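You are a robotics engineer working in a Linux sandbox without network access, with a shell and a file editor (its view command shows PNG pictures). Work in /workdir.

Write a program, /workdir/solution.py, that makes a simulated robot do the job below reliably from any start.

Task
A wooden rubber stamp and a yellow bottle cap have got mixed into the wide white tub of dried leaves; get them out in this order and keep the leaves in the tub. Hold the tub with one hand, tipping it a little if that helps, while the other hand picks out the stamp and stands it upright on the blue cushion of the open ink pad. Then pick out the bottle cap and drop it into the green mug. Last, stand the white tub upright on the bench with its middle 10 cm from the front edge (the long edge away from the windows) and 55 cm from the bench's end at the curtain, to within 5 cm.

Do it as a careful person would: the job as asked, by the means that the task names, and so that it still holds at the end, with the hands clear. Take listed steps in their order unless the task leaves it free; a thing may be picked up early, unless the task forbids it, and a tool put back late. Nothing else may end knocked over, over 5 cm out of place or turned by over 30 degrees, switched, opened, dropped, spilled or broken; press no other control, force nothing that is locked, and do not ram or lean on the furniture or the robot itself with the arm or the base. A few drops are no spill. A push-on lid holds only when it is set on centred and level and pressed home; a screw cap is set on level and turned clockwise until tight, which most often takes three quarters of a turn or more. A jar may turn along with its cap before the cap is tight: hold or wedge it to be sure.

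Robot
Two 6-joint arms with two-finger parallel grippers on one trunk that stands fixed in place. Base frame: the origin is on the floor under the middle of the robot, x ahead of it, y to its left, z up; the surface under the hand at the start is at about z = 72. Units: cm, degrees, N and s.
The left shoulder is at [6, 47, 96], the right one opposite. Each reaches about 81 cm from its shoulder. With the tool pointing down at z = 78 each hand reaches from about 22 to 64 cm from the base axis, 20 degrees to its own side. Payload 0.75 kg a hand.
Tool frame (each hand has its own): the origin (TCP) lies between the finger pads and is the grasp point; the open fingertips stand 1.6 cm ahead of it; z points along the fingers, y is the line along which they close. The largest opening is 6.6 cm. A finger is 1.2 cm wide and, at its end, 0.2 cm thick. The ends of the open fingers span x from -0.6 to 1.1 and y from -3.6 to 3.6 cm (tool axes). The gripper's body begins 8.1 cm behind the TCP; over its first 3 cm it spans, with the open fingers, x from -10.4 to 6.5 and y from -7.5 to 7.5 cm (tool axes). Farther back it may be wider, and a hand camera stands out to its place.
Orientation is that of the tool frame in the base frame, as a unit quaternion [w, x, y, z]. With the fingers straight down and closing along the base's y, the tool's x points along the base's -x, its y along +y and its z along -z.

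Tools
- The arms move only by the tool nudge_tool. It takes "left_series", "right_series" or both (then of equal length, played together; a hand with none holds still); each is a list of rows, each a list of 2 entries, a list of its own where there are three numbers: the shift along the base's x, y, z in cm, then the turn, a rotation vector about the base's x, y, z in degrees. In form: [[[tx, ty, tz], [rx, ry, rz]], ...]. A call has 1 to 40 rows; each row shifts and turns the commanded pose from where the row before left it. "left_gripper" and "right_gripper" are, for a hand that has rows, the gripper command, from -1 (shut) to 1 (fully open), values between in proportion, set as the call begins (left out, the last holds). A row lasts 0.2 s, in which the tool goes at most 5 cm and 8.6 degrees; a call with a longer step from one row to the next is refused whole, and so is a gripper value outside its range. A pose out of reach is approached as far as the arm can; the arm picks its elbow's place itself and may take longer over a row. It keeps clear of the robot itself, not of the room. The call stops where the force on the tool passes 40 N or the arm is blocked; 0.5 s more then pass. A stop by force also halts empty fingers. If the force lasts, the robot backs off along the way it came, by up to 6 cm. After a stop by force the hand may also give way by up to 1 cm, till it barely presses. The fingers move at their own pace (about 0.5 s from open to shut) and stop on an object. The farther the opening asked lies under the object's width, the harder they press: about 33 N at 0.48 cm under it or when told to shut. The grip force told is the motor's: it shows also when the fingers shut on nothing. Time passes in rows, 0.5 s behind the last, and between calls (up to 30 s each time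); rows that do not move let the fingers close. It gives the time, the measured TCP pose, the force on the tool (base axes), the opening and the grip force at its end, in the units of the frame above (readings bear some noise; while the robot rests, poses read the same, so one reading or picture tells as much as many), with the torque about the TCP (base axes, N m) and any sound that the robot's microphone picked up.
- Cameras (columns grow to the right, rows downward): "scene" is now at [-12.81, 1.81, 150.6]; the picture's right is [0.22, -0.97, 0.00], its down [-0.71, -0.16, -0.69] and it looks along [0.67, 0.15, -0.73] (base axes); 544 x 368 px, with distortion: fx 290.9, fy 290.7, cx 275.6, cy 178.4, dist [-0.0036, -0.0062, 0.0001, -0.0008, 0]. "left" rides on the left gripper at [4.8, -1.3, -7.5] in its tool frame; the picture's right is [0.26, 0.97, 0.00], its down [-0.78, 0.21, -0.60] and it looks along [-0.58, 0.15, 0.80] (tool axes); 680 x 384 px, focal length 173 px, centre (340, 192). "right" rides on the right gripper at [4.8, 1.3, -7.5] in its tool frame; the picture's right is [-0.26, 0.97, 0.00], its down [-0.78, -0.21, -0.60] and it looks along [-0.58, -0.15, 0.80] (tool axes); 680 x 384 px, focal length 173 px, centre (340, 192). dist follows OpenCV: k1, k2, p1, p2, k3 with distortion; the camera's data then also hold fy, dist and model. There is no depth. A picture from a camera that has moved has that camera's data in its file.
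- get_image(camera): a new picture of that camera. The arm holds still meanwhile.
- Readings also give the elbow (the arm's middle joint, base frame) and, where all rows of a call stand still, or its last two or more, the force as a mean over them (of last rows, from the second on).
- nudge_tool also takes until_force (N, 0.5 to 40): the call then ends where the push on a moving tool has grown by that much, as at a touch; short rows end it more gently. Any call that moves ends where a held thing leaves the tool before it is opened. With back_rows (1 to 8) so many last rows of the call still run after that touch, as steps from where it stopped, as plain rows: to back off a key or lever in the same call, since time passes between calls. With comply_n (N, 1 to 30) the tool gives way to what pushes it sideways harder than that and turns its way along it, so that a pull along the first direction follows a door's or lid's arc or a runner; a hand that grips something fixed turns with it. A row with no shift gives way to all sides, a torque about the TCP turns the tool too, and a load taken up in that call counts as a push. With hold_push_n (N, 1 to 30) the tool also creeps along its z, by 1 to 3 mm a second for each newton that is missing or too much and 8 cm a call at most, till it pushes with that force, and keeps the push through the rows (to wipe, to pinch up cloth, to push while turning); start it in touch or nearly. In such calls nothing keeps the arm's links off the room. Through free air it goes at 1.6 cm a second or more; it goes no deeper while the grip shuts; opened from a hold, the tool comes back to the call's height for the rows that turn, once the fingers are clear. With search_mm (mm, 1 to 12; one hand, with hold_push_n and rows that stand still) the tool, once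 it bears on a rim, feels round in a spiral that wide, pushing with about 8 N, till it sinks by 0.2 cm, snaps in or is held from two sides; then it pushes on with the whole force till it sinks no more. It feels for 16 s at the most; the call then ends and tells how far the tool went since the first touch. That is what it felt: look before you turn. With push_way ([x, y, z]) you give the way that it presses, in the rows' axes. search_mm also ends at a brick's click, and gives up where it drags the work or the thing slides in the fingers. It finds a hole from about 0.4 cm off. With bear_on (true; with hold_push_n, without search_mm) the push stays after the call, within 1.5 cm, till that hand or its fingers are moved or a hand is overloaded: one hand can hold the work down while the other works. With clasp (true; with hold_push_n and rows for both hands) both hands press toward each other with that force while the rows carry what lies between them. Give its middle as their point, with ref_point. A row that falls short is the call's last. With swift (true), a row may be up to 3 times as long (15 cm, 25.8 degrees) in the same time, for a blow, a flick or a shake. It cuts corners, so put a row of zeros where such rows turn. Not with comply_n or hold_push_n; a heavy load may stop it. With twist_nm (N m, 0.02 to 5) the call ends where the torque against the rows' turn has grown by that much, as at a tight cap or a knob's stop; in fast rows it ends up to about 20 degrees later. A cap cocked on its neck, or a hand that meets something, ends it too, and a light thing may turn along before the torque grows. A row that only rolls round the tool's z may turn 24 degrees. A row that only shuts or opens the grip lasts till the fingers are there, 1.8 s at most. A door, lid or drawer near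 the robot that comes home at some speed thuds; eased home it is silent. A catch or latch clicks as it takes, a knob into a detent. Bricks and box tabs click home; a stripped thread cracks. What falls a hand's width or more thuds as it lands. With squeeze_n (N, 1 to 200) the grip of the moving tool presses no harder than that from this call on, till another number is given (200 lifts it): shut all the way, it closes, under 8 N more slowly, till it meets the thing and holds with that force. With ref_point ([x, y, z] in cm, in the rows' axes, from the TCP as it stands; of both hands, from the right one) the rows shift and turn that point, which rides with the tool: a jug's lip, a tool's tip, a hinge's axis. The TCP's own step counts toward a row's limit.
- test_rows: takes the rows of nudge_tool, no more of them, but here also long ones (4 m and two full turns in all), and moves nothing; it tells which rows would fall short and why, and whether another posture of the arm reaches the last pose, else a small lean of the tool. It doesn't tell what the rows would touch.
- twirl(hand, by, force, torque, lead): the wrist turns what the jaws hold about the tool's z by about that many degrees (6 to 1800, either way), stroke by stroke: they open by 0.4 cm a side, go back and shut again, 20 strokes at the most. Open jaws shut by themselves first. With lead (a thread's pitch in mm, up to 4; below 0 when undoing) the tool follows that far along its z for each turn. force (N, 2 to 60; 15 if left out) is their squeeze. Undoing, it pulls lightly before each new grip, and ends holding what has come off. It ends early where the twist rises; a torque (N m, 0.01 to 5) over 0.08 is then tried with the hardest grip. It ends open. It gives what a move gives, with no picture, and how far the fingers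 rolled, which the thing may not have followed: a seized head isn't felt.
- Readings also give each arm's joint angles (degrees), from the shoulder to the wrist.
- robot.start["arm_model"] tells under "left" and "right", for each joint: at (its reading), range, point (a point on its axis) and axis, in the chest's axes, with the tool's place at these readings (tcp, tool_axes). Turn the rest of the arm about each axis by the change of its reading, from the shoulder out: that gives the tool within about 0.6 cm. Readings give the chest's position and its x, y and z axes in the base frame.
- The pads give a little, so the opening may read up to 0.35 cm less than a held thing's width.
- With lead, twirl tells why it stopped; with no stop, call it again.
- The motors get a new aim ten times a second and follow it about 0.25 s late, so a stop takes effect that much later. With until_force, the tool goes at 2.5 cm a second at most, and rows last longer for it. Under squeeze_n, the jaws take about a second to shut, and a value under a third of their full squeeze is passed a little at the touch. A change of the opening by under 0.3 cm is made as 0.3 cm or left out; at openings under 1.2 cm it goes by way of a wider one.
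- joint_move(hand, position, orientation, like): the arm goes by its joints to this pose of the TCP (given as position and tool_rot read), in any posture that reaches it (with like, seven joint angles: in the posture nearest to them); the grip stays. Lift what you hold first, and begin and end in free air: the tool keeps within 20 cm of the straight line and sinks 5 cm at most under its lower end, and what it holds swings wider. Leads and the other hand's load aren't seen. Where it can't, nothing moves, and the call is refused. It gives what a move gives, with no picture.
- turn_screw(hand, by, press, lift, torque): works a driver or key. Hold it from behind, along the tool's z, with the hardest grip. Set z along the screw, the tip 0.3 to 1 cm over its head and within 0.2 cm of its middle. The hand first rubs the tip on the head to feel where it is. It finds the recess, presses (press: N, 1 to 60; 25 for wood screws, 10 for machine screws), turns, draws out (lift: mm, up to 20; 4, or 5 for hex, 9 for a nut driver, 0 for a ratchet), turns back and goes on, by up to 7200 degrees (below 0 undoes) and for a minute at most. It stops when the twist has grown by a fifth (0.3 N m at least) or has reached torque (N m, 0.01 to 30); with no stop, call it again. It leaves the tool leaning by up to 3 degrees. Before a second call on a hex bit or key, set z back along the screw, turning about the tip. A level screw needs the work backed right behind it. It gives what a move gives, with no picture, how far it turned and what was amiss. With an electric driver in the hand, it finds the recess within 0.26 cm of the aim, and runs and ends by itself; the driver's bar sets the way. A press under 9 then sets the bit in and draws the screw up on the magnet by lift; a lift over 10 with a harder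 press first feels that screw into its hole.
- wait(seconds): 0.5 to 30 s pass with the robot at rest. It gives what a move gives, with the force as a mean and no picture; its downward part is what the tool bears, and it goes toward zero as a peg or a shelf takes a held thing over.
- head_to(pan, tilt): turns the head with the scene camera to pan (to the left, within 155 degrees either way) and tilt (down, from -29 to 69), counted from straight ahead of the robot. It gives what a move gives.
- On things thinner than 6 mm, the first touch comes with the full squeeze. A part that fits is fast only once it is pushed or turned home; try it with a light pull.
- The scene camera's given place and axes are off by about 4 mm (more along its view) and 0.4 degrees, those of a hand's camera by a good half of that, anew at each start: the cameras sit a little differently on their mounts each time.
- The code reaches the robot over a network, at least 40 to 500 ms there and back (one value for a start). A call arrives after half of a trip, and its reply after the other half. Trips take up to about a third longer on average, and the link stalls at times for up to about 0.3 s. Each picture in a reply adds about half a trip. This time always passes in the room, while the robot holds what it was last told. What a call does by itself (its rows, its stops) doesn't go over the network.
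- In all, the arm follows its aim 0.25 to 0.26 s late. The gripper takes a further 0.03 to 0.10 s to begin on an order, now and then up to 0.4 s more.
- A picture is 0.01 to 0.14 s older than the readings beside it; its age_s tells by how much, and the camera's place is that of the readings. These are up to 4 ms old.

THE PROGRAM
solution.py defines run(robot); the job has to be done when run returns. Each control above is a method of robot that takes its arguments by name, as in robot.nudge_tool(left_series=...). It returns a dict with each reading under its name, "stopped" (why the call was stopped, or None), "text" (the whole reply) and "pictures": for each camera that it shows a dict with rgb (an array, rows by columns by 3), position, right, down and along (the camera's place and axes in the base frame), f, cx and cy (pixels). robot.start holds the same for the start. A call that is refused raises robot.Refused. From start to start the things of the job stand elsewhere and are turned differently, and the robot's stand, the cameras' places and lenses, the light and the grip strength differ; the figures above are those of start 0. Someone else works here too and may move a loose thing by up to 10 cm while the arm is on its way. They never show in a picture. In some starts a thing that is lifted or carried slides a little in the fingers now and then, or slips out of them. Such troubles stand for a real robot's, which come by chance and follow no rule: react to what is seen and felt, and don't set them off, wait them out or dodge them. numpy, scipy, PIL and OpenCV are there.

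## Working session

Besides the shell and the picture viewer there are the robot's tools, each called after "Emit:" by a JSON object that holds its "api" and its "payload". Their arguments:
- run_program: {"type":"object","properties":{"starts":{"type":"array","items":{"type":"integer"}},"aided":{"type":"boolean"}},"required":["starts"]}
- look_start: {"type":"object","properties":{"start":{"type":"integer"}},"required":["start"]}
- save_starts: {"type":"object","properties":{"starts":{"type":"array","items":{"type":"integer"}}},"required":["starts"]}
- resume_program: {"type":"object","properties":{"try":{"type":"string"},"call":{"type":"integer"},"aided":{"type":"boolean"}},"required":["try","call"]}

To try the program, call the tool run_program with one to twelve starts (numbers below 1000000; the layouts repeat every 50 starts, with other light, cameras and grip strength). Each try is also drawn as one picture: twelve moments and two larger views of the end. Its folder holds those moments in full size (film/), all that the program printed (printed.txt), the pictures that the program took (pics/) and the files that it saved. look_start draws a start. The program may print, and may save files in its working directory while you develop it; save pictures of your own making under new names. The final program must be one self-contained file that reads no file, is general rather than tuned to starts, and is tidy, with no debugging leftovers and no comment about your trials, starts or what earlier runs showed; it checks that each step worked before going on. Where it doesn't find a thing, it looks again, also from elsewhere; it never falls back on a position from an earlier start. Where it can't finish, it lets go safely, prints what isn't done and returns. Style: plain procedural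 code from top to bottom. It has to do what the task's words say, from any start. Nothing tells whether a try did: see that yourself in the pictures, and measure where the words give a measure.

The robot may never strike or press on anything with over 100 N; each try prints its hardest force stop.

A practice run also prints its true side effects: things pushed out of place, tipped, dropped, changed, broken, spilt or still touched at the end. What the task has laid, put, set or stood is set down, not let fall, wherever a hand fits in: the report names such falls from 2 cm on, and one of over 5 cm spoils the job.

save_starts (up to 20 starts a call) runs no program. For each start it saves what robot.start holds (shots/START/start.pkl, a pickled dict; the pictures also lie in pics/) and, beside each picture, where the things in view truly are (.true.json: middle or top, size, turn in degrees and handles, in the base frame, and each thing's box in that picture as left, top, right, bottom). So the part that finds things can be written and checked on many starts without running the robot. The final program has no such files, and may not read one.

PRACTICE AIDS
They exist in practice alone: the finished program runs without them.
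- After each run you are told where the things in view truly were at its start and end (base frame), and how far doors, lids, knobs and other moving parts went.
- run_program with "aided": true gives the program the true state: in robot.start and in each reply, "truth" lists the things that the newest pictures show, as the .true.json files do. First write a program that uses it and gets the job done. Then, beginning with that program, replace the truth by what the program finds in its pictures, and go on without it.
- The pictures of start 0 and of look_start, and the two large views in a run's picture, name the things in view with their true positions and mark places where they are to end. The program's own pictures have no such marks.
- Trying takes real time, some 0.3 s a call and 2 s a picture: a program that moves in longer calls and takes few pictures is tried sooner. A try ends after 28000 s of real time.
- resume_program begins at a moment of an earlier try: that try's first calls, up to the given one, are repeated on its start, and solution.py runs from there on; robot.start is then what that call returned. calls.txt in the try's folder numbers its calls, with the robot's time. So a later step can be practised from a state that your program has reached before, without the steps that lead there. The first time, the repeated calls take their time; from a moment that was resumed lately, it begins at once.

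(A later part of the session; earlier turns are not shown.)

```bash
cd /workdir; cat src/20_vision.py
```

```text
# ------------------------------------------------------------------------------------ vision

def ring_outline(radius):
    return circle(radius, count=72), circle(1, count=72)


def rectangle_outline(length, width):
    along = np.linspace(-0.44, 0.44, 18)
    points, normals = [], []
    for sign in (1, -1):
        points += [(a * length, sign * width / 2, 0) for a in along]
        points += [(sign * length / 2, a * width, 0) for a in along]
        normals += [(0, sign, 0)] * len(along) + [(sign, 0, 0)] * len(along)
    return np.array(points), np.array(normals, float)


def ramp(x, zero, one):
    return np.clip((x - zero) / (one - zero), 0, 1)


def colour_map(rgb, colour):
    """How much each pixel has of a colour, from 0 to 1."""
    r, g, b = np.moveaxis(rgb.astype(np.float32), -1, 0)
    if colour == 'white':
        return np.minimum(np.minimum(r, g), b) / 255
    if colour == 'blue':
        return over(b - np.maximum(1.1 * r, g)) / 150
    if colour == 'green':
        return ramp((g - np.maximum(r, b)) / (g + 20), 0.08, 0.22)
    hue, strength = 60 * (g - b) / np.maximum(r - b, 1), (r - b) / (r + 25)
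    if colour == 'yellow':
        return ramp(hue, 35, 41) * ramp(hue, 64, 58) * ramp(strength, 0.32, 0.44) * ramp(r, 50, 80)
    return ramp(hue, 8, 15) * ramp(hue, 42, 36) * ramp(strength, 0.14, 0.25) * ramp(r, 55, 85)


# Things that are found by a level outline: its colour, its shape and its height.
OUTLINES = {'tub': ('white', ring_outline(TUB_RADIUS), TUB_HEIGHT),
            'mug': ('white', ring_outline(MUG_RADIUS), MUG_HEIGHT),
            'pad': ('blue', rectangle_outline(*CUSHION_SIZE), CUSHION_HEIGHT)}

# Things that are found by their silhouette, as convex parts. The stamp's origin is the middle of
# its knob, with x along the block; the cap's is the middle of its top; the mug's is the middle of
# its rim, with x toward the handle.
STAMP_PARTS = [box_edges((-3, -1.3, -5), (3, 1.3, -4.2)),
               np.vstack([circle(0.65, -4.2), circle(0.65, -2.6)]),
               np.vstack([circle(0.65, -2.6)] + [circle(np.sqrt(KNOB_RADIUS ** 2 - z * z), z)
                                                 for z in (-0.6, 0, 0.6, 1.1, 1.5)])]
CAP_PARTS = [np.vstack([circle(CAP_RADIUS - 0.05, z) for z in (-0.15, 0)])]
SOLIDS = {'stamp': ('wood', STAMP_PARTS), 'cap': ('yellow', CAP_PARTS)}
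MUG_BODY = np.vstack([circle(MUG_RADIUS + 0.5, z) for z in (-MUG_HEIGHT, 0)])
MUG_HANDLE = np.array([(4.4 + 2.9 * np.cos(a), 0, 2.8 * np.sin(a) - 4.2)
                       for a in np.linspace(-1.4, 1.4, 15)])


def view_of(picture, correction=np.eye(4)):
    camera = at(picture['position'])
    camera[:3, :3] = np.column_stack([picture['right'], picture['down'], picture['along']])
    return SimpleNamespace(rgb=np.asarray(picture['rgb']), camera=correction @ camera,
                           focal=np.array([picture['f'], picture.get('fy', picture['f'])]),
                           centre=np.array([picture['cx'], picture['cy']]),
                           dist=picture.get('dist', (0, 0)), fingers=[], found=None, moved=np.inf)


def project(view, points):
    local = (points - place_of(view.camera)) @ view.camera[:3, :3]
    flat = local[..., :2] / np.maximum(local[..., 2:], 0.1)
    square = np.minimum((flat ** 2).sum(-1, keepdims=True), 2)
    return flat * (1 + view.dist[0] * square + view.dist[1] * square ** 2) * view.focal + view.centre


def sample(image, pixels, outside=np.nan):
    """The image's values between its pixels."""
    flat = pixels.reshape(-1, 2).astype(np.float32)
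    grid = np.resize(flat, (len(flat) // 1000 + 1, 1000, 2))
    values = cv2.remap(image, grid, None, cv2.INTER_LINEAR, borderValue=outside)
    return values.ravel()[:len(flat)].reshape(pixels.shape[:-1])


def search_outline(view, image, outline, around, span, heights, yaws):
    """The level poses near a point at which an outline has the best contrast, the best first."""
    points, normals = outline[0][::2], outline[1][::2]
    xs, ys = (np.arange(-s, s + 0.01, 0.3) for s in np.broadcast_to(span, 2))
    grid = np.stack(np.meshgrid(xs, ys, heights), -1).reshape(-1, 3) + around
    best, best_yaw = np.zeros(len(grid)), np.zeros(len(grid))
    for yaw in yaws:
        inner, outer = (sample(image, project(view, grid[:, None] + apply(turn('z', yaw), ring)))
                        for ring in (points - 0.25 * normals, points + 0.55 * normals))
        score = np.sqrt(np.clip(np.nan_to_num(inner - outer), 0, 0.4)).mean(1)
        best_yaw[score > best] = yaw
        best = np.maximum(best, score)
    found = []
    for _ in range(3):
        k = best.argmax()
        found.append(at(grid[k]) @ turn('z', best_yaw[k]))
        best[norm(grid[:, :2] - grid[k, :2]) < 1.5] = 0
    return found


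def refine_outline(view, image, outline, pose, doubt):
    """Fit an outline to the edges near it; gives its pose and the share of it that was seen.

    `doubt` tells how far its height and its tilt may be off.
    """
    points, normals = outline
    scale = view.focal[0] / norm(place_of(pose) - place_of(view.camera))
    change = np.zeros(6)

    def moved(change):
        return at(place_of(pose) + change[:3]) @ twist(*change[3:]) @ turn('z', yaw_of(pose))

    for reach in (0.6, 0.35, 0.2):
        pixels = project(view, apply(moved(change), points))
        along = project(view, apply(moved(change), points + 0.1 * normals @ turn('z', 90)[:3, :3]))
        across = (along - pixels)[:, ::-1] * (1, -1) / (norm(along - pixels)[:, None] + 1e-9)
        across *= np.sign(((pixels - pixels.mean(0)) * across).sum())
        steps = np.linspace(-1, 1, 41) * max(reach * scale, 1.5)
        probes = pixels[:, None] + steps[:, None] * across[:, None]
        drop = np.nan_to_num(sample(image, probes - 0.8 * across[:, None])
                             - sample(image, probes + 0.8 * across[:, None]))
        best = drop.argmax(1)
        good = (drop.max(1) > 0.06) & (best > 0) & (best < len(steps) - 1)
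        edges = probes[np.arange(len(points)), best]

        def misses(change):
            off = ((project(view, apply(moved(change), points)) - edges) * across).sum(1)
            return np.r_[off[good] / 0.4, change / (5, 5, doubt[0], doubt[1], doubt[1], 20)]

        fit = least_squares(misses, change, loss='cauchy', max_nfev=30)
        change = fit.x
    return moved(change), (abs(fit.fun[:-6]) < 2).sum() / len(points)


def find_outline(view, name, around, span, by_hand):
    """The pose of the tub's rim, the mug's rim or the cushion, and the share of it that was seen."""
    colour, outline, _ = OUTLINES[name]
    image = colour_map(view.rgb, colour)
    starts = search_outline(view, image, outline, around, span, (-1, 0, 1) if by_hand else (0,),
                            np.arange(0, 180, 10) if name == 'pad' else (0,))
    doubt = (0.05, 0.3) if not by_hand else (0.6, 2) if name == 'pad' else (2, 4)
    return max((refine_outline(view, image, outline, pose, doubt) for pose in starts), key=lambda fit: fit[1])


def silhouette(view, parts):
    """The mask of convex parts whose corners are given as pixels."""
    mask = np.zeros(view.image.shape, np.uint8)
    for corners in parts:
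        cv2.fillConvexPoly(mask, cv2.convexHull(np.int32(np.clip(corners, -999, 999) * 16)), 1, shift=4)
    return mask


def close_up(view, target, radius, colour):
    """A colour map as a camera in the same place would show it, looking straight at a target.

    What lies outside the picture or behind the hand's own fingers is left open, as NaN.
    """
    eye = place_of(view.camera)
    line = target - eye
    camera = at(eye) @ turn('z', azimuth(line)) @ turn('y', np.degrees(np.arccos(line[2] / norm(line))))
    size = int(14 * radius)
    focal = size / 2 * norm(line) / radius
    pixels = np.stack(np.meshgrid(np.arange(size), np.arange(size)), -1) - size / 2
    rays = apply(camera, np.dstack([pixels, np.full((size, size), focal)]).reshape(-1, 3))
    image = sample(colour_map(view.rgb, colour), project(view, rays)).reshape(size, size)
    near = SimpleNamespace(image=image, camera=camera, focal=focal, centre=size / 2, dist=(0, 0))
    hidden = silhouette(near, [project(near, apply(view.camera, finger)) for finger in view.fingers])
    image[(hidden > 0) & (image < 0.4)] = np.nan
    return near


def fit_solid(views, name, pose_for, spans, samples=900, prior=0):
    """Fit the stamp's or the cap's silhouette; `pose_for` takes values within plus or minus `spans`.

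    Gives the pose, the share of the silhouette that has the thing's colour, and a score.
    """
    colour, parts = SOLIDS[name]
    spans = np.array(spans, float)
    middle = apply(pose_for(*0 * spans), np.vstack(parts)).mean(0)
    close_ups = [close_up(view, middle, spans[0] + 6, colour) for view in views]
    rewards = [np.nan_to_num(1.6 * near.image - 0.6) for near in close_ups]

    def masks(near, poses):
        corners = zip(*[project(near, apply(poses, part)) for part in parts])
        return (silhouette(near, each) for each in corners)

    def cost(*values):
        values = np.array(values)
        poses = pose_for(*values * spans[:, None])
        scores = [[cv2.sumElems(reward * mask)[0] for mask in masks(near, poses)]
                  for near, reward in zip(close_ups, rewards)]
        return prior * (values ** 2).sum(0) - np.sum(scores, 0)

    best, price = minimise(cost, -np.ones(len(spans)), np.ones(len(spans)), samples)
    pose = pose_for(*best * spans)
    inside = np.concatenate([near.image[next(masks(near, pose[None])) > 0] for near in close_ups])
    known = np.isfinite(inside).sum()
    return pose, np.nansum(inside) / max(known, len(inside) / 2, 1), -price


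def top_view(view, image, xs, ys, z):
    """An image laid onto a level plane: rows along x, columns along y."""
    grid = np.stack(np.meshgrid(xs, ys, [z], indexing='ij'), -1)[:, :, 0]
    return sample(image, project(view, grid))


def densest(view, colour, around, span, size):
    """The spot on a level plane near a point that has the most of a colour, and how much."""
    xs, ys = (c + np.arange(-s, s, 0.25) for c, s in zip(around, np.broadcast_to(span, 2)))
    image = np.nan_to_num(top_view(view, colour_map(view.rgb, colour), xs, ys, around[2]))
    image = cv2.GaussianBlur(image, (0, 0), size / 0.25, borderType=cv2.BORDER_CONSTANT)
    i, j = np.unravel_index(image.argmax(), image.shape)
    return np.array([xs[i], ys[j], around[2]]), image[i, j]


def find_thing(view, name, around, span, by_hand):
    """Like find_outline, but the pad and the mug are first narrowed down by their colour."""
    around = np.r_[around[:2], BENCH + OUTLINES[name][2]]
    if name == 'pad':
        around, span = densest(view, 'blue', around, span, 2.5)[0], 2.5
    if name == 'mug' and np.max(span) > 6:
        spot, amount = densest(view, 'green', around - (0, 0, 6), np.add(span, 3), 2.5)
        if amount < 0.1:
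            return at(around), 0
        around, span = spot + (0, 0, 6), 6
    return find_outline(view, name, around, span, by_hand)


def with_lid(view, pad):
    """The cushion's pose, turned so that the edges of the pad's open lid lie on its +y side."""
    points, normals = rectangle_outline(11, 7.2)
    free = normals[:, 1] >= 0
    probes = (points + (0, 7.2, -0.8))[free] + np.linspace(-0.9, 0.9, 7)[:, None, None] * normals[free]
    image = colour_map(view.rgb, 'white')
    return max([pad, pad @ turn('z', 180)], key=lambda pose: np.percentile(np.nan_to_num(
        np.ptp(sample(image, project(view, apply(pose, probes))), axis=0)), 35))


def with_handle(view, mug):
    """The mug's pose, turned so that the green beside its body lies on its +x side."""
    green = close_up(view, place_of(mug) - (0, 0, 4), 10, 'green')
    body = silhouette(green, [project(green, apply(mug, MUG_BODY))])
    beside = cv2.GaussianBlur(np.nan_to_num(green.image) * (1 - body), (0, 0), 2)
    poses = mug @ turn('z', np.arange(0, 360, 6))
    return poses[np.nansum(sample(beside, project(green, apply(poses, MUG_HANDLE))), 1).argmax()]


def first_step(profiles, places):
    """Where profiles that run from the dark bench outward turn bright, and how many agree on it."""
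    inside = np.stack([profiles[:, k:k - 14] for k in range(6)]).max(0)
    outside = np.stack([profiles[:, k:k - 14] for k in range(8, 14)]).min(0)
    edges = (outside > 1.45 * inside + 15) & (outside > 90)
    found = places[7 + edges.argmax(1)][edges.any(1)]
    if not len(found):
        return None, 0
    agree = abs(found[:, None] - found) < 0.8
    group = agree[agree.sum(1).argmax()]
    return np.median(found[group]), group.sum()
```

```bash
cd /workdir; cat src/30_planning.py
```

```text
# ---------------------------------------------------------------------------------- planning

def hand_boxes(hand):
    """The gripper's rail, its camera, the bracket opposite and the wrist, in the tool frame."""
    camera = sorted((-0.4 * SIDE[hand], -2.6 * SIDE[hand]))
    return [((-3.2, -7.4, -11.2), (2.2, 7.4, -8)), ((2.2, camera[0], -9), (6.5, camera[1], -6.8)),
            ((-11.3, -2.3, -14), (-3.2, 2.3, -8.1)), ((-3.2, -3.2, -23), (3.2, 3.2, -11.2))]


BODY_POINTS = {hand: np.vstack([box_edges(*box, spacing=3.1) for box in hand_boxes(hand)])
               for hand in HANDS}
STAMP_POINTS = np.vstack([box_edges((-3.1, -1.3, -KNOB_HEIGHT), (3.1, 1.3, -4.2), 3.2),
                          circle(KNOB_RADIUS, count=6), [(0, 0, KNOB_RADIUS)]])
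NOTHING = np.zeros((0, 3))
TUB_POINTS = np.vstack([circle(TUB_RADIUS, count=24), circle(4.7, -TUB_HEIGHT, count=24)])


def finger_points(opening, sides=(-1, 1)):
    back = np.array([0, 1.2, 2.5, 3.8, 5.2, 6.7])
    half_width, thickness = 0.6 + 0.33 * back, 0.2 + 0.345 * back
    return np.vstack([np.column_stack([0.2 + a * half_width, b * (opening / 2 + c * thickness),
                                       TIP - back])
                      for a in (-1, 1) for b in sides for c in (0, 1)])


def hand_points(hand, opening):
    return np.vstack([finger_points(opening), BODY_POINTS[hand]])


def outside(*excess):
    """The distance to a solid from the excesses over its bounds; below zero inside it."""
    return np.sqrt(sum(over(e) ** 2 for e in excess)) + np.minimum(np.maximum.reduce(excess), 0)


def coordinates(points, frame=np.eye(4)):
    return np.ascontiguousarray(np.moveaxis(apply(inverse(frame), points), -1, 0), np.float32)


def to_box(xyz, low, high):
    return outside(*[np.maximum(a - c, c - b) for c, a, b in zip(xyz, low, high)])


def to_hand(points, hand, pose, opening):
    x, y, z = xyz = coordinates(points, pose)
    back, aside = TIP - z, abs(y) - opening / 2
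    fingers = outside(0.95 * (abs(x - 0.2) - np.minimum(0.6 + 0.33 * back, 2.8)),
                      np.maximum(0.95 * (aside - np.minimum(0.2 + 0.345 * back, 2.7)), -aside),
                      np.maximum(-back, back - 9.7))
    return np.minimum.reduce([fingers] + [to_box(xyz, *box) for box in hand_boxes(hand)])


def to_tub_wall(points, tub):
    x, y, z = coordinates(points, tub)
    middle = TUB_RADIUS - TUB_WALL / 2 + np.tan(np.radians(TUB_SLOPE)) * np.minimum(z, 0)
    return outside(abs(np.hypot(x, y) - middle) - TUB_WALL / 2, z)


def to_things(job, points, skip=()):
    """The distance from each point to the surroundings and to the things that are not skipped."""
    x, _, z = coordinates(points)
    gaps = [np.maximum(x - PLATFORM_FRONT, z - PLATFORM_TOP)]
    if job.front is not None:   # the back half of the bench is cluttered, low at first, then high
        gaps += [np.maximum(job.front + 29 - x, z - BENCH - 3), job.front + 41 - x]
    if job.pad is not None:
        gaps.append(to_box(coordinates(points, job.pad), (-5.5, -3.6, -9), (5.5, 10.8, 0.2)))
    if job.mug is not None:
        mug = coordinates(points, job.mug)
        gaps += [outside(np.hypot(mug[0], mug[1]) - MUG_RADIUS - 0.5, mug[2]),
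                 to_box(mug, (0, -1.5, -12), (8, 1.5, -1))]
    if 'bench' not in skip:
        gaps.append(z - BENCH)
    if 'tub' not in skip and job.tub is not None:
        gaps.append(to_tub_wall(points, job.tub))
    if 'stamp' not in skip and job.stamp is not None:
        stamp = coordinates(points, job.stamp)
        gaps += [to_box(stamp, (-3.1, -1.3, -KNOB_HEIGHT), (3.1, 1.3, -4.2)),
                 outside(np.hypot(stamp[0], stamp[1]) - KNOB_RADIUS, abs(stamp[2] + 2) - 3.6)]
    return np.minimum.reduce(gaps)


def room(job, hand, pose, opening, skip=()):
    """How much room a hand has beyond its margin, which grows from the fingertips backward."""
    points = np.vstack([hand_points(hand, opening), job.load[hand]])
    margin = np.clip(0.2 + 0.16 * (TIP - points[:, 2]), 0.2, 1.5)
    return (to_things(job, apply(pose, points), skip) - margin).min(-1)


def between_hands(hand, pose, opening, other_pose, other_opening):
    other = OTHER[hand]
    ours = to_hand(apply(pose, hand_points(hand, opening)), other, other_pose, other_opening)
    theirs = to_hand(apply(other_pose, hand_points(other, other_opening)), hand, pose, opening)
    return np.minimum(ours.min(-1), theirs.min(-1))


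def strain(hand, pose):
    """A cost for poses near the end of the arm's reach, a joint's stop or a straight wrist."""
    _, shoulder, elbow, forearm, pitch, roll = np.moveaxis(joints_for(hand, pose), -1, 0)
    return (over(norm(wrist_of(hand, pose)) - 55) ** 2 / 6 + over(shoulder - 60) ** 2 / 20
            + over(elbow - 145) ** 2 / 40 + over(30 - pitch) ** 2 / 60 + over(pitch - 108) ** 2 / 50
            + over(abs(forearm) - 120) ** 2 / 300 + over(abs(roll) - 150) ** 2 / 80)


def awkwardness(job, hand, pose, opening, skip=()):
    return strain(hand, pose) + 2 * over(-room(job, hand, pose, opening, skip)) ** 2


def crowding(job, hand, pose, opening):
    """A cost for coming near the other hand where that one is now."""
    other = OTHER[hand]
    gap = between_hands(hand, pose, opening, pose_now(job, other), opening_of(job, other))
    return over(2.5 - gap) ** 2


def turning(job, hand, pose):
    """A cost for the way that the joints have to go."""
    return (norm(joints_for(hand, pose) - joints_now(job, hand)) / 200) ** 2


def rim_grip(where, lean, flip, height=0.0):
    """The tool's pose, in the tub's frame, that pinches the wall at the azimuth `where`.

    The fingers lie flat on the wall and lean along it; the more they lean, the less deep they
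    can go, since the wall is round. `height` lifts the tool along the wall.
    """
    depth, angle = np.interp(abs(lean), (25, 55), (2.0, 1.2)), np.radians(abs(lean))
    behind = depth / np.tan(np.radians(72) - angle)
    bulge = (behind + 1.2 * np.cos(angle)) ** 2 / (8 * TUB_RADIUS)
    return (turn('z', where) @ shift(TUB_RADIUS - TUB_WALL / 2 - bulge / 2, 0, 0) @ turn('y', TUB_SLOPE)
            @ shift(0, np.sign(lean) * np.minimum(abs(lean) / 15, 1) * behind / 2,
                    height - depth + 0.6 * np.sin(angle))
            @ turn('x', lean) @ turn('y', 180) @ turn('z', 90 + 180 * np.round(flip))
            @ shift(-0.2, 0, -TIP))


RIM_OPENING, CAP_OPENING, STAMP_LIFT = 2.8, 4.2, 6.6


def plan_view(job, hand, target, distance, steep=20):
    """A pose from which the hand's camera looks down at a point, ahead of the open fingers."""
    def pose_for(heading, tilt, roll):
        return at(target) @ pointing(heading, tilt, roll) @ shift(-2.5, 0, -distance)

    def cost(*values):
        pose = pose_for(*values)
        line = apply(pose, np.array([[4.8, 0, -7.5]]))[:, 0] - target
        slant = np.degrees(np.arccos(line[:, 2] / norm(line)))
        return (awkwardness(job, hand, pose, FULL_OPENING) + crowding(job, hand, pose, FULL_OPENING)
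                + (over(slant - steep) / 15) ** 2 + turning(job, hand, pose))

    return pose_for(*minimise(cost, (-180, 0, -180), (180, 45, 180), 600)[0])


def stamp_grasp(heading, tilt, roll, depth):
    """The tool's pose in the stamp's frame."""
    return pointing(heading, tilt, roll) @ shift(-0.2, 0, depth)


def stamp_on_pad(job, half_turn, askew=0):
    return job.pad @ turn('z', 180 * np.round(half_turn) + askew) @ shift(0, 0, KNOB_HEIGHT)


def tub_room(job, tub):
    """How far the tub would be from other things; the stamp counts only once it is out."""
    skip = ['tub', 'bench'] + ['stamp'] * in_tub(job, job.stamp)
    return to_things(job, apply(tub, TUB_POINTS), skip).min(-1)


def in_tub(job, thing):
    return bool(thing is not None and norm((place_of(thing) - place_of(job.tub))[:2]) < TUB_RADIUS + 0.5)


def station_cost(job, tub):
    """The cost of standing the tub somewhere for a while: clear of things and not yet at its goal."""
    spare = tub_room(job, tub)
    spot = place_of(tub)[:, :2]
    return (over(1.5 - spare) ** 2 + over(8 - norm(spot - job.goal)) ** 2
            + over(job.front + 9 - spot[:, 0]) ** 2 + (norm(spot - place_of(job.tub)[:2]) / 30) ** 2)


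def plan_stamp(job, hand, with_hold, may_move):
    """Choose the hand's grasp on the knob, the other hand's on the tub and the tub's place."""
    other = OTHER[hand]

    def cost(heading, tilt, roll, half_turn, askew, where, lean, flip, x, y):
        grasp, moved = stamp_grasp(heading, tilt, roll, 0.3), shift(x, y, 0)
        taken = moved @ job.stamp @ grasp
        lifted = shift(0, 0, STAMP_LIFT) @ taken
        placed = stamp_on_pad(job, half_turn, askew) @ grasp
        swing = norm(joints_for(hand, lifted) - joints_for(hand, placed)) / 250
        wall = to_tub_wall(apply(job.stamp @ grasp, hand_points(hand, FULL_OPENING)), job.tub)
        total = (awkwardness(job, hand, taken, FULL_OPENING, ['stamp', 'tub'])
                 + awkwardness(job, hand, placed, FULL_OPENING, ['stamp'])
                 + strain(hand, taken @ shift(0, 0, -6)) + strain(hand, shift(0, 0, 4) @ placed)
                 + 2 * over(0.9 - wall.min(-1)) ** 2
                 + swing ** 2 + (askew / 14) ** 2 + ((tilt - 30) / 40) ** 2 + (roll / 50) ** 2)
        if with_hold:
            hold = moved @ job.tub @ rim_grip(SIDE[hand] * where, lean, flip)
            total += awkwardness(job, other, hold, RIM_OPENING, ['tub', 'stamp']) + (lean / 80) ** 2
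            total += strain(other, shift(0, 0, 7) @ hold)
        else:
            hold = pose_now(job, other)
            total += turning(job, hand, taken)
        if may_move:
            total += station_cost(job, moved @ job.tub)
        stamps = [apply(shift(x, y, z) @ job.stamp, STAMP_POINTS) for z in (0, STAMP_LIFT)]
        gaps = [between_hands(hand, pose, FULL_OPENING, hold, 1) for pose in (taken, lifted)]
        gaps += [to_hand(points, other, hold, 1).min(-1) + 0.5 for points in stamps]
        return total + over(2.2 - np.minimum.reduce(gaps)) ** 2

    free = 12 * may_move
    best, price = minimise(cost, (-180, 5, -40, 0, -10, -290, -54, 0, -free, -free),
                           (180, 62, 40, 1, 10, -50, 54, 1, free, free), 7000 if with_hold else 1500, 18)
    return SimpleNamespace(grasp=stamp_grasp(*best[:3], 0.3), half_turn=best[3], askew=best[4],
                           best=best,  #D
                           grip=(SIDE[hand] * best[5], *best[6:8]), tub=shift(*best[8:], 0) @ job.tub,
                           yaw=0, price=price)


def plan_tipping(job, hand):
    """Poses that tip the lifted stamp over the tub's middle, so that the leaves slide off its block."""
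    tool = pose_now(job, hand)
    block, holder = place_of(tool) - (0, 0, 4.8), pose_now(job, OTHER[hand])

    def poses_for(direction, yaw, up):
        share = np.linspace(0, 1, 5)[:, None]
        return (shift(*place_of(job.tub)[:2], block[2] + up * share) @ turn('z', direction)
                @ turn('y', 48 * share) @ turn('z', yaw * share - direction) @ at(-block) @ tool)

    def cost(direction, yaw, up):
        poses = poses_for(direction, yaw, up)[2::2]
        stamp_gap = to_hand(apply(poses, job.load[hand]), OTHER[hand], holder, 1).min(-1)
        return ((awkwardness(job, hand, poses, 2.6) + crowding(job, hand, poses, 2.6)
                 + over(1.5 - stamp_gap) ** 2).sum(0) + (yaw / 90) ** 2 + (up / 4) ** 2)

    best, price = minimise(cost, (-180, -80, 0), (180, 80, 3), 600)
    note(job, '   tipping', best, price)  #D
    return poses_for(*best[:, None])[:, 0]


def cap_grasp(heading, tilt, flip):
    """The tool's pose in the cap's frame, with the fingertips just above the cap's foot."""
    low = 0.25 + 0.6 * np.sin(np.radians(tilt)) - CAP_HEIGHT
    return shift(0, 0, low) @ pointing(heading, tilt, 180 * np.round(flip)) @ shift(-0.2, 0, -TIP)


def plan_cap(job, hand, with_hold, may_move):
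    """Choose the hand's grasp on the cap, the other hand's on the tub and the tub's place and turn."""
    other, cap = OTHER[hand], at(place_of(inverse(job.tub) @ job.cap))
    side = azimuth(place_of(cap))

    def tub_for(x, y, yaw):
        return shift(x, y, 0) @ job.tub @ turn('z', yaw)

    def cost(heading, tilt, flip, where, lean, hold_flip, x, y, yaw):
        tub = tub_for(x, y, yaw)
        taken = tub @ cap @ cap_grasp(side + heading, tilt, flip)
        fingers = to_tub_wall(apply(taken, finger_points(CAP_OPENING)), tub).min(-1)
        body = to_tub_wall(apply(taken, BODY_POINTS[hand]), tub).min(-1)
        total = (awkwardness(job, hand, taken, CAP_OPENING, ['tub'])
                 + strain(hand, taken @ shift(0, 0, -7)) + (tilt / 90) ** 2
                 + 12 * over(0.5 - fingers) ** 2 + over(1.2 - body) ** 2)
        if with_hold:
            hold = tub @ rim_grip(side + where, lean, hold_flip)
            total += awkwardness(job, other, hold, RIM_OPENING, ['tub'])
        else:
            hold = pose_now(job, other)
            total += turning(job, hand, taken)
        total += 3 * over(1.1 - between_hands(hand, taken, CAP_OPENING, hold, 0.9)) ** 2
        return total + station_cost(job, tub) + (yaw / 200) ** 2 if may_move else total

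    free = np.array([16, 16, 150]) * may_move
    fan = 40 if 1.2 < norm(place_of(cap)[:2]) < TUB_RADIUS else 180
    options = [minimise(cost, np.r_[-fan, 0, 0, -fan - 5, lean - 10, 0, -free],
                        np.r_[fan, 34, 1, fan + 5, lean + 10, 1, free], 5000 if may_move else 2500, 18)
               for lean in ((-48, 48) if with_hold else (0,))]
    best, price = min(options, key=lambda option: option[1])
    return SimpleNamespace(grasp=cap_grasp(yaw_of(job.tub) - yaw_of(job.cap) + side + best[0], *best[1:3]),
                           grip=(side + best[3], *best[4:6]), tub=tub_for(*best[6:]), price=price,
                           best=best,  #D
                           yaw=best[8])


def tub_path(start, end, yaw, bow, shares):
    """The tub's poses on a way that may bow to one side; one row of poses for each share."""
    line = end - place_of(start)[:2]
    aside = line[..., ::-1] * (-1, 1) / (norm(line)[..., None] + 1e-6) * np.asarray(bow)[..., None]
    steps = [line * s + aside * np.sin(np.pi * s) for s in shares]
    return np.array([shift(step[..., 0], step[..., 1], 0) @ start @ turn('z', yaw * s)
                     for step, s in zip(steps, shares)])


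def plan_carry(job, hand, end, yaw):
    """Choose a grip and a way to take the tub to a spot, turned by `yaw` unless that is None."""
    def cost(where, lean, flip, x, y, turned, bow):
        tubs = tub_path(job.tub, end + np.column_stack([x, y]), turned, bow, np.linspace(0, 1, 5))
        holds = tubs @ rim_grip(where, lean, flip)
        spare = tub_room(job, tubs[1:])
        total = (awkwardness(job, hand, holds, RIM_OPENING, ['tub']).max(0)
                 + strain(hand, tubs[[0, -1]] @ rim_grip(where, lean, flip, 6)).sum(0)
                 + 2 * over(1.2 - spare.min(0)) ** 2 + (x * x + y * y) / 3 + (bow / 15) ** 2
                 + (lean / 70) ** 2)
        rolls = abs(np.diff(joints_for(hand, holds), axis=0)).max((0, 2))
        return total + over(rolls - 50) / 10 + (turned / 200 if yaw is None else (turned - yaw) / 12) ** 2

    best, price = minimise(cost, (-180, -42, 0, -3, -3, -150, -9), (180, 42, 1, 3, 3, 150, 9), 1200, 18)
    return SimpleNamespace(hand=hand, grip=best[:3], end=end + best[3:5], yaw=best[5], bow=best[6],
                           price=price)
```

```bash
cd /workdir; cat src/40_motion.py src/50_looking.py
```

```text
# ------------------------------------------------------------------------------------ motion

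def read_pose(job, hand):
    w, x, y, z = job.state[hand + '_tool_rot']
    pose = at(job.state[hand + '_position'])
    pose[:3, :3] = Rotation.from_quat([x, y, z, w]).as_matrix()
    return pose


def joints_now(job, hand):
    """The joint angles, corrected by what the hand's camera has told about them."""
    return joints_for(hand, read_pose(job, hand)) + job.offset[hand]


def pose_now(job, hand):
    return tool_pose(hand, joints_now(job, hand))


def opening_of(job, hand):
    return job.state[hand + '_width']


def play(job, hand, path):
    """Follow a path of joint angles, leading each joint by its friction; False if it was stopped."""
    last, lag = joints_now(job, hand), job.lag[hand]
    aims, lags = [last + JOINT_FRICTION * lag], [lag]
    for joints in path:
        lags.append(np.clip(lags[-1] + (joints - last) / 0.1, -1, 1))
        aims.append(joints + JOINT_FRICTION * lags[-1])
        last = joints
    poses = tool_pose(hand, np.array(aims) - job.offset[hand])
    rows = []
    for step, turned in zip(np.diff(place_of(poses), axis=0), rotation_between(poses[:-1], poses[1:])):
        count = int(max(norm(step) / 4.5, norm(turned) / 8)) + 1
        rows += [[(step / count).tolist(), (turned / count).tolist()]] * count
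    for k in range(0, len(rows), 40):
        job.state = job.robot.nudge_tool(**{hand + '_series': rows[k:k + 40]})
        track(job, hand, rows[k:k + 40])  #D
        if job.state['stopped']:
            note(job, 'STOPPED', hand, job.state['stopped'], job.state[hand + '_force'])  #D
            job.lag[hand] = np.zeros(6)
            return False
    job.lag[hand] = np.clip(lags[-1] + (last - joints_now(job, hand)) / JOINT_FRICTION, -1, 1)
    job.moves.append((hand, joints_for(hand, job.commanded[hand]), joints_for(hand, read_pose(job, hand)), last - job.offset[hand], lag, lags[-1], len(rows)))  #D
    return True


def paced(poses, pace):
    """Shares of a way, one for each row, that start and end gently; `pace` is in cm a row."""
    length = max(norm(np.diff(place_of(poses), axis=0)).sum(),
                 norm(rotation_between(poses[:-1], poses[1:])).sum() / 2.5)
    even = np.linspace(0, 1, int(1.3 * length / pace) + 3)[1:]
    return even - 0.1 * np.sin(2 * np.pi * even)


def move(job, hand, target, pace=2.0, tolerance=0.25, corrections=2):
    """Go straight to a pose and correct what is left over; False if the arm was stopped."""
    for attempt in range(corrections + 1):
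        start = pose_now(job, hand)
        miss = max(norm(place_of(target) - place_of(start)), norm(rotation_between(start, target)) / 5)
        if miss < tolerance:
            break
        shares = paced(np.array([start, target]), pace)
        if not play(job, hand, joints_for(hand, blend(start, target, shares))):
            return False
        note(job, '   move', hand, attempt, 'left', place_of(pose_now(job, hand)) - place_of(target), rotation_between(target, pose_now(job, hand)), level=2)  #D
    return True


def sweep(job, hand, poses, pace=1.5):
    """Go through a row of poses without a halt."""
    joints = np.vstack([joints_now(job, hand), joints_for(hand, poses[1:])])
    shares, marks = paced(poses, pace), np.linspace(0, 1, len(poses))
    return play(job, hand, np.column_stack([np.interp(shares, marks, joint) for joint in joints.T]))


def travel(job, hand, target):
    """Go to a pose by the joints, bending the way round whatever lies on it."""
    start, end, other = joints_now(job, hand), joints_for(hand, target), OTHER[hand]
    opening, shares = opening_of(job, hand), np.linspace(0, 1, 19)

    def path_for(bend, shares):
        return start + shares[:, None] * (end - start) + np.sin(np.pi * shares)[:, None] * bend

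    def spare(poses):
        gap = between_hands(hand, poses, opening, pose_now(job, other), opening_of(job, other))
        return np.minimum(room(job, hand, poses, opening), gap - 1)

    ends = spare(tool_pose(hand, np.array([start, end])))
    wanted = np.minimum(2, np.minimum(ends[0] + 6 * shares, ends[1] + 6 * (1 - shares)))

    def cost(*bend):
        bend = np.stack(bend, -1)
        path = path_for(bend[:, None], shares)
        limits = over(20 - path[..., 4]) + over(path[..., 1] - 66) + over(abs(path[..., 5]) - 170)
        short = over(wanted - spare(tool_pose(hand, path)))
        return (short ** 2 + (limits / 10) ** 2).sum(1) + (norm(bend) / 50) ** 2

    bend = np.zeros(6)
    if cost(*bend[:, None])[0] > 0.15:
        widest = np.array([20, 30, 30, 40, 30, 50])
        bend, price = minimise(cost, -widest, widest, 240, 10)
        note(job, '   bend', hand, bend, price)  #D
    rows = paced(tool_pose(hand, path_for(bend, shares)), 3.0)
    return play(job, hand, path_for(bend, rows)) and move(job, hand, target, tolerance=0.8, corrections=1)


def set_fingers(job, hand, opening, squeeze=200):
    """Open or shut the fingers; gives the opening that they reach."""
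    job.state = job.robot.nudge_tool(**{hand + '_series': [[[0, 0, 0], [0, 0, 0]]] * 2,
                                        hand + '_gripper': 2 * opening / FULL_OPENING - 1},
                                     squeeze_n=squeeze)
    note(job, '   fingers', hand, opening, '->', opening_of(job, hand), job.state[hand + '_grip_force'], job.state['stopped'])  #D
    return opening_of(job, hand)


def park(job, hand):
    """Take a hand out of the scene camera's view of the bench."""
    target = shift(33, 40 * SIDE[hand], 100) @ pointing(-20 * SIDE[hand], 0)
    if norm(place_of(pose_now(job, hand)) - place_of(target)) > 4:
        travel(job, hand, target)


# ----------------------------------------------------------------------------------- looking

def take_view(job, camera):
    picture = job.robot.get_image(camera=camera)['pictures'][camera]
    job.pictures.append(picture)  #D
    if camera == 'scene':
        return view_of(picture)
    tool = pose_now(job, camera)
    view = view_of(picture, tool @ inverse(read_pose(job, camera)))
    view.fingers = [apply(inverse(view.camera) @ tool, finger_points(opening_of(job, camera), [side]))
                    for side in (-1, 1)]
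    return view


def learn_offsets(job, hand, seen, expected, doubt):
    """Correct the joint readings by a level thing of known height that the hand's camera saw.

    This is a Kalman step; `doubt` tells how well the thing's place, height and tilt are known.
    Gives the change of the hand's pose.
    """
    joints, before = joints_now(job, hand), pose_now(job, hand)
    tried = tool_pose(hand, joints + np.vstack([np.zeros(6), np.eye(6)])) @ inverse(before) @ seen
    values = np.hstack([place_of(tried), np.degrees(tried[:, :2, 2])])
    slopes, error = (values[1:] - values[0]).T, np.r_[expected, 0, 0] - values[0]
    drift = 0.15 + 0.012 * abs(joints - job.learnt_at[hand]) * (JOINT_DOUBT / 2)
    spread = job.spread[hand] + np.diag(drift ** 2)
    total = slopes @ spread @ slopes.T + np.diag(np.array(doubt)[[0, 0, 1, 2, 2]] ** 2)
    if error[:2] @ np.linalg.solve(total[:2, :2], error[:2]) > 12:   # the thing has been moved
        total[:2, :2] += 100 * np.eye(2)
    gain = spread @ slopes.T @ np.linalg.inv(total)
    job.offset[hand] = job.offset[hand] + gain @ error
    job.spread[hand], job.learnt_at[hand] = spread - gain @ slopes @ spread, joints
    note(job, '      learn', hand, 'err', error, 'offs', job.offset[hand])  #D
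    return pose_now(job, hand) @ inverse(before)


def update(job, name, pose):
    """Note where a thing stands now, level and turned as before; gives how far it has moved."""
    old = getattr(job, name)
    step = (place_of(pose) - place_of(old)) * (1, 1, 0)
    new = at(step) @ old
    if name == 'pad':
        new = new @ turn('z', wrap(yaw_of(pose) - yaw_of(old), 180))
    for thing in ('stamp', 'cap'):
        if name == 'tub' and in_tub(job, getattr(job, thing)):
            setattr(job, thing, at(step) @ getattr(job, thing))
    setattr(job, name, new)
    return norm(step)


def see(job, hand, name):
    """Take a view with a hand's camera and find the tub, the pad or the mug in it.

    The view tells where the thing was found, if it was, and how far it had moved.
    """
    view, expected = take_view(job, hand), place_of(getattr(job, name))
    for span, enough in ((3, 0.4), (12, 0.55)):
        pose, share = find_thing(view, name, expected, span, by_hand=True)
        note(job, '   see', hand, name, 'pic', len(job.pictures) - 1, place_of(pose) - expected, 'share', share)  #D
        if share >= enough:
            doubt = {'tub': (0.25, 0.05, 0.4), 'pad': (0.8, 0.15, 2.0), 'mug': (0.8, 0.2, 2.0)}[name]
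            change = learn_offsets(job, hand, pose, expected, doubt)
            view.camera, view.found = change @ view.camera, change @ pose
            view.moved = update(job, name, view.found)
            draw(job, view, [apply(view.found, OUTLINES[name][1][0])], name)  #D
            break
    else:  #D
        draw(job, view, [], 'no ' + name)  #D
    return view


def survey(job):
    """Look for the tub, the pad and the mug with the scene camera; gives the view."""
    view = take_view(job, 'scene')
    view.names = []
    for name in OUTLINES:
        old = getattr(job, name)
        around, span = (np.array([43, 0]), (19, 50)) if old is None else (place_of(old), 13)
        pose, share = find_thing(view, name, around, span, by_hand=False)
        note(job, 'survey', name, place_of(pose), 'share', share)  #D
        if share < 0.65:
            continue
        view.names.append(name)
        pose = shift(*place_of(pose)[:2], BENCH + OUTLINES[name][2]) @ turn('z', yaw_of(pose))
        if old is not None and norm(place_of(pose) - place_of(old)) < 1.8:
            continue
        if name == 'pad':
            job.pad = with_lid(view, pose)
        elif name == 'mug':
            job.mug = with_handle(view, pose)
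        elif old is None:
            job.tub = pose
        else:
            update(job, name, pose)
    draw(job, view, [apply(getattr(job, n), OUTLINES[n][1][0]) for n in view.names], 'survey')  #D
    return view


def find_things(job):
    """With both hands out of the way, look until the tub, the pad and the mug have been seen."""
    for hand in HANDS:
        park(job, hand)
    missing = set(OUTLINES)
    for pan in (0, 20, -20, 0):
        job.state = job.robot.head_to(pan=pan, tilt=52)
        view = survey(job)
        missing -= set(view.names)
        if not missing:
            return view
    raise Unfinished('not found: the ' + ' and the '.join(sorted(missing)))


def look_at(job, hand, name, distance, steep=20):
    """Bring a hand's camera over the tub, the pad or the mug, and find it; gives the view."""
    for attempt in range(4):
        target = place_of(getattr(job, name))
        travel(job, hand, plan_view(job, hand, target, distance + 3 * (attempt // 2), steep))
        view = see(job, hand, name)
        if view.moved < 2.5:
            return view
        if view.found is None and attempt > 0:
            park(job, hand)
        survey(job)
    raise Unfinished('the ' + name + ' was not found from close by')


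def brightness(view):
    return cv2.GaussianBlur(view.rgb[..., 0].astype(np.float32), (0, 0), 0.7)


def find_end(job, view):
    """The y of the bench's end at the curtain, where the floor shows beyond it."""
    x, y, _ = place_of(job.tub)
    xs, ys = np.arange(x - 22, x + 8, 0.5), np.arange(y + 30, y + 80, 0.25)
    for pan in (15, 30, 45):
        end, votes = first_step(top_view(view, brightness(view), xs, ys, BENCH), ys)
        note(job, 'end', end, votes)  #D
        if votes >= 10:
            return end
        job.state = job.robot.head_to(pan=pan, tilt=52)
        view = take_view(job, 'scene')
        job.state = job.robot.head_to(pan=0, tilt=52)
    raise Unfinished("the bench's end was not found")


def find_front(job):
    """The x of the bench's front edge, measured in a hand's view that also shows the tub."""
    for hand, back in (('left', 7), ('right', 7), ('left', 12), ('right', 3)):
        park(job, OTHER[hand])
        set_fingers(job, hand, RIM_OPENING)
        travel(job, hand, shift(-back, 0, 0) @ at(place_of(job.tub)) @ pointing(-80 * SIDE[hand], 12)
               @ shift(-2.5, 0, -11))
        view = see(job, hand, 'tub')
        x, y, _ = place_of(job.tub)
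        xs, ys = np.arange(x - 7, x - 40, -0.25), np.arange(y - 25, y + 25, 0.5)
        front, votes = first_step(top_view(view, brightness(view), xs, ys, BENCH).T, xs)
        note(job, 'front', front, votes)  #D
        draw(job, view, [] if front is None else [np.array([[front, v, BENCH] for v in ys[::2]])], 'front')  #D
        if view.found is not None and votes >= 10:
            return front
    raise Unfinished("the bench's front edge was not found")


def ground_under(job, spot):
    """The height of what a small thing rests on at a spot."""
    if in_tub(job, at(spot)):
        return BENCH + TUB_FLOOR
    on_pad = abs(place_of(inverse(job.pad) @ at(spot))[:2]) < (5.5, 3.6)
    return BENCH + CUSHION_HEIGHT * on_pad.all()


def view_near(job, hand, spot):
    """A hand's view that is corrected by the tub or the pad, whichever is nearer to a spot."""
    return see(job, hand, min(('tub', 'pad'), key=lambda name: norm(place_of(getattr(job, name)) - spot)))


def find_upright(job, view, name, spot, span):
    """Look for the stamp or the cap standing near a spot; gives its pose, share and score."""
    height = ground_under(job, spot) + {'stamp': KNOB_HEIGHT, 'cap': CAP_HEIGHT}[name]
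    pose, share, score = fit_solid([view], name, lambda x, y, yaw: shift(spot[0] + x, spot[1] + y, height)
                                   @ turn('z', yaw), (span, span, 90 * (name == 'stamp')))
    note(job, '   upright', name, place_of(pose), 'from spot', place_of(pose)[:2] - spot[:2], yaw_of(pose), 'share', share, 'score', score)  #D
    draw(job, view, [apply(pose, part) for part in SOLIDS[name][1]], name, True)  #D
    return pose, share, score


def refit(job, hand, name):
    """Correct the place of the stamp or the cap from close by; False if it is not where it was."""
    planned = place_of(getattr(job, name))
    view = view_near(job, hand, planned)
    old = getattr(job, name)
    pose, share, _ = fit_solid([view], name, lambda x, y, z: shift(x, y, z) @ old,
                               (2.5, 2.5, 0.2 if view.found is not None else 1), prior=10)
    note(job, '   refit', name, place_of(pose) - place_of(old), 'share', share)  #D
    draw(job, view, [apply(pose, part) for part in SOLIDS[name][1]], name, True)  #D
    if share < 0.45 or norm(place_of(pose) - planned) > 3.5:
        return False
    setattr(job, name, pose)
    return True
```

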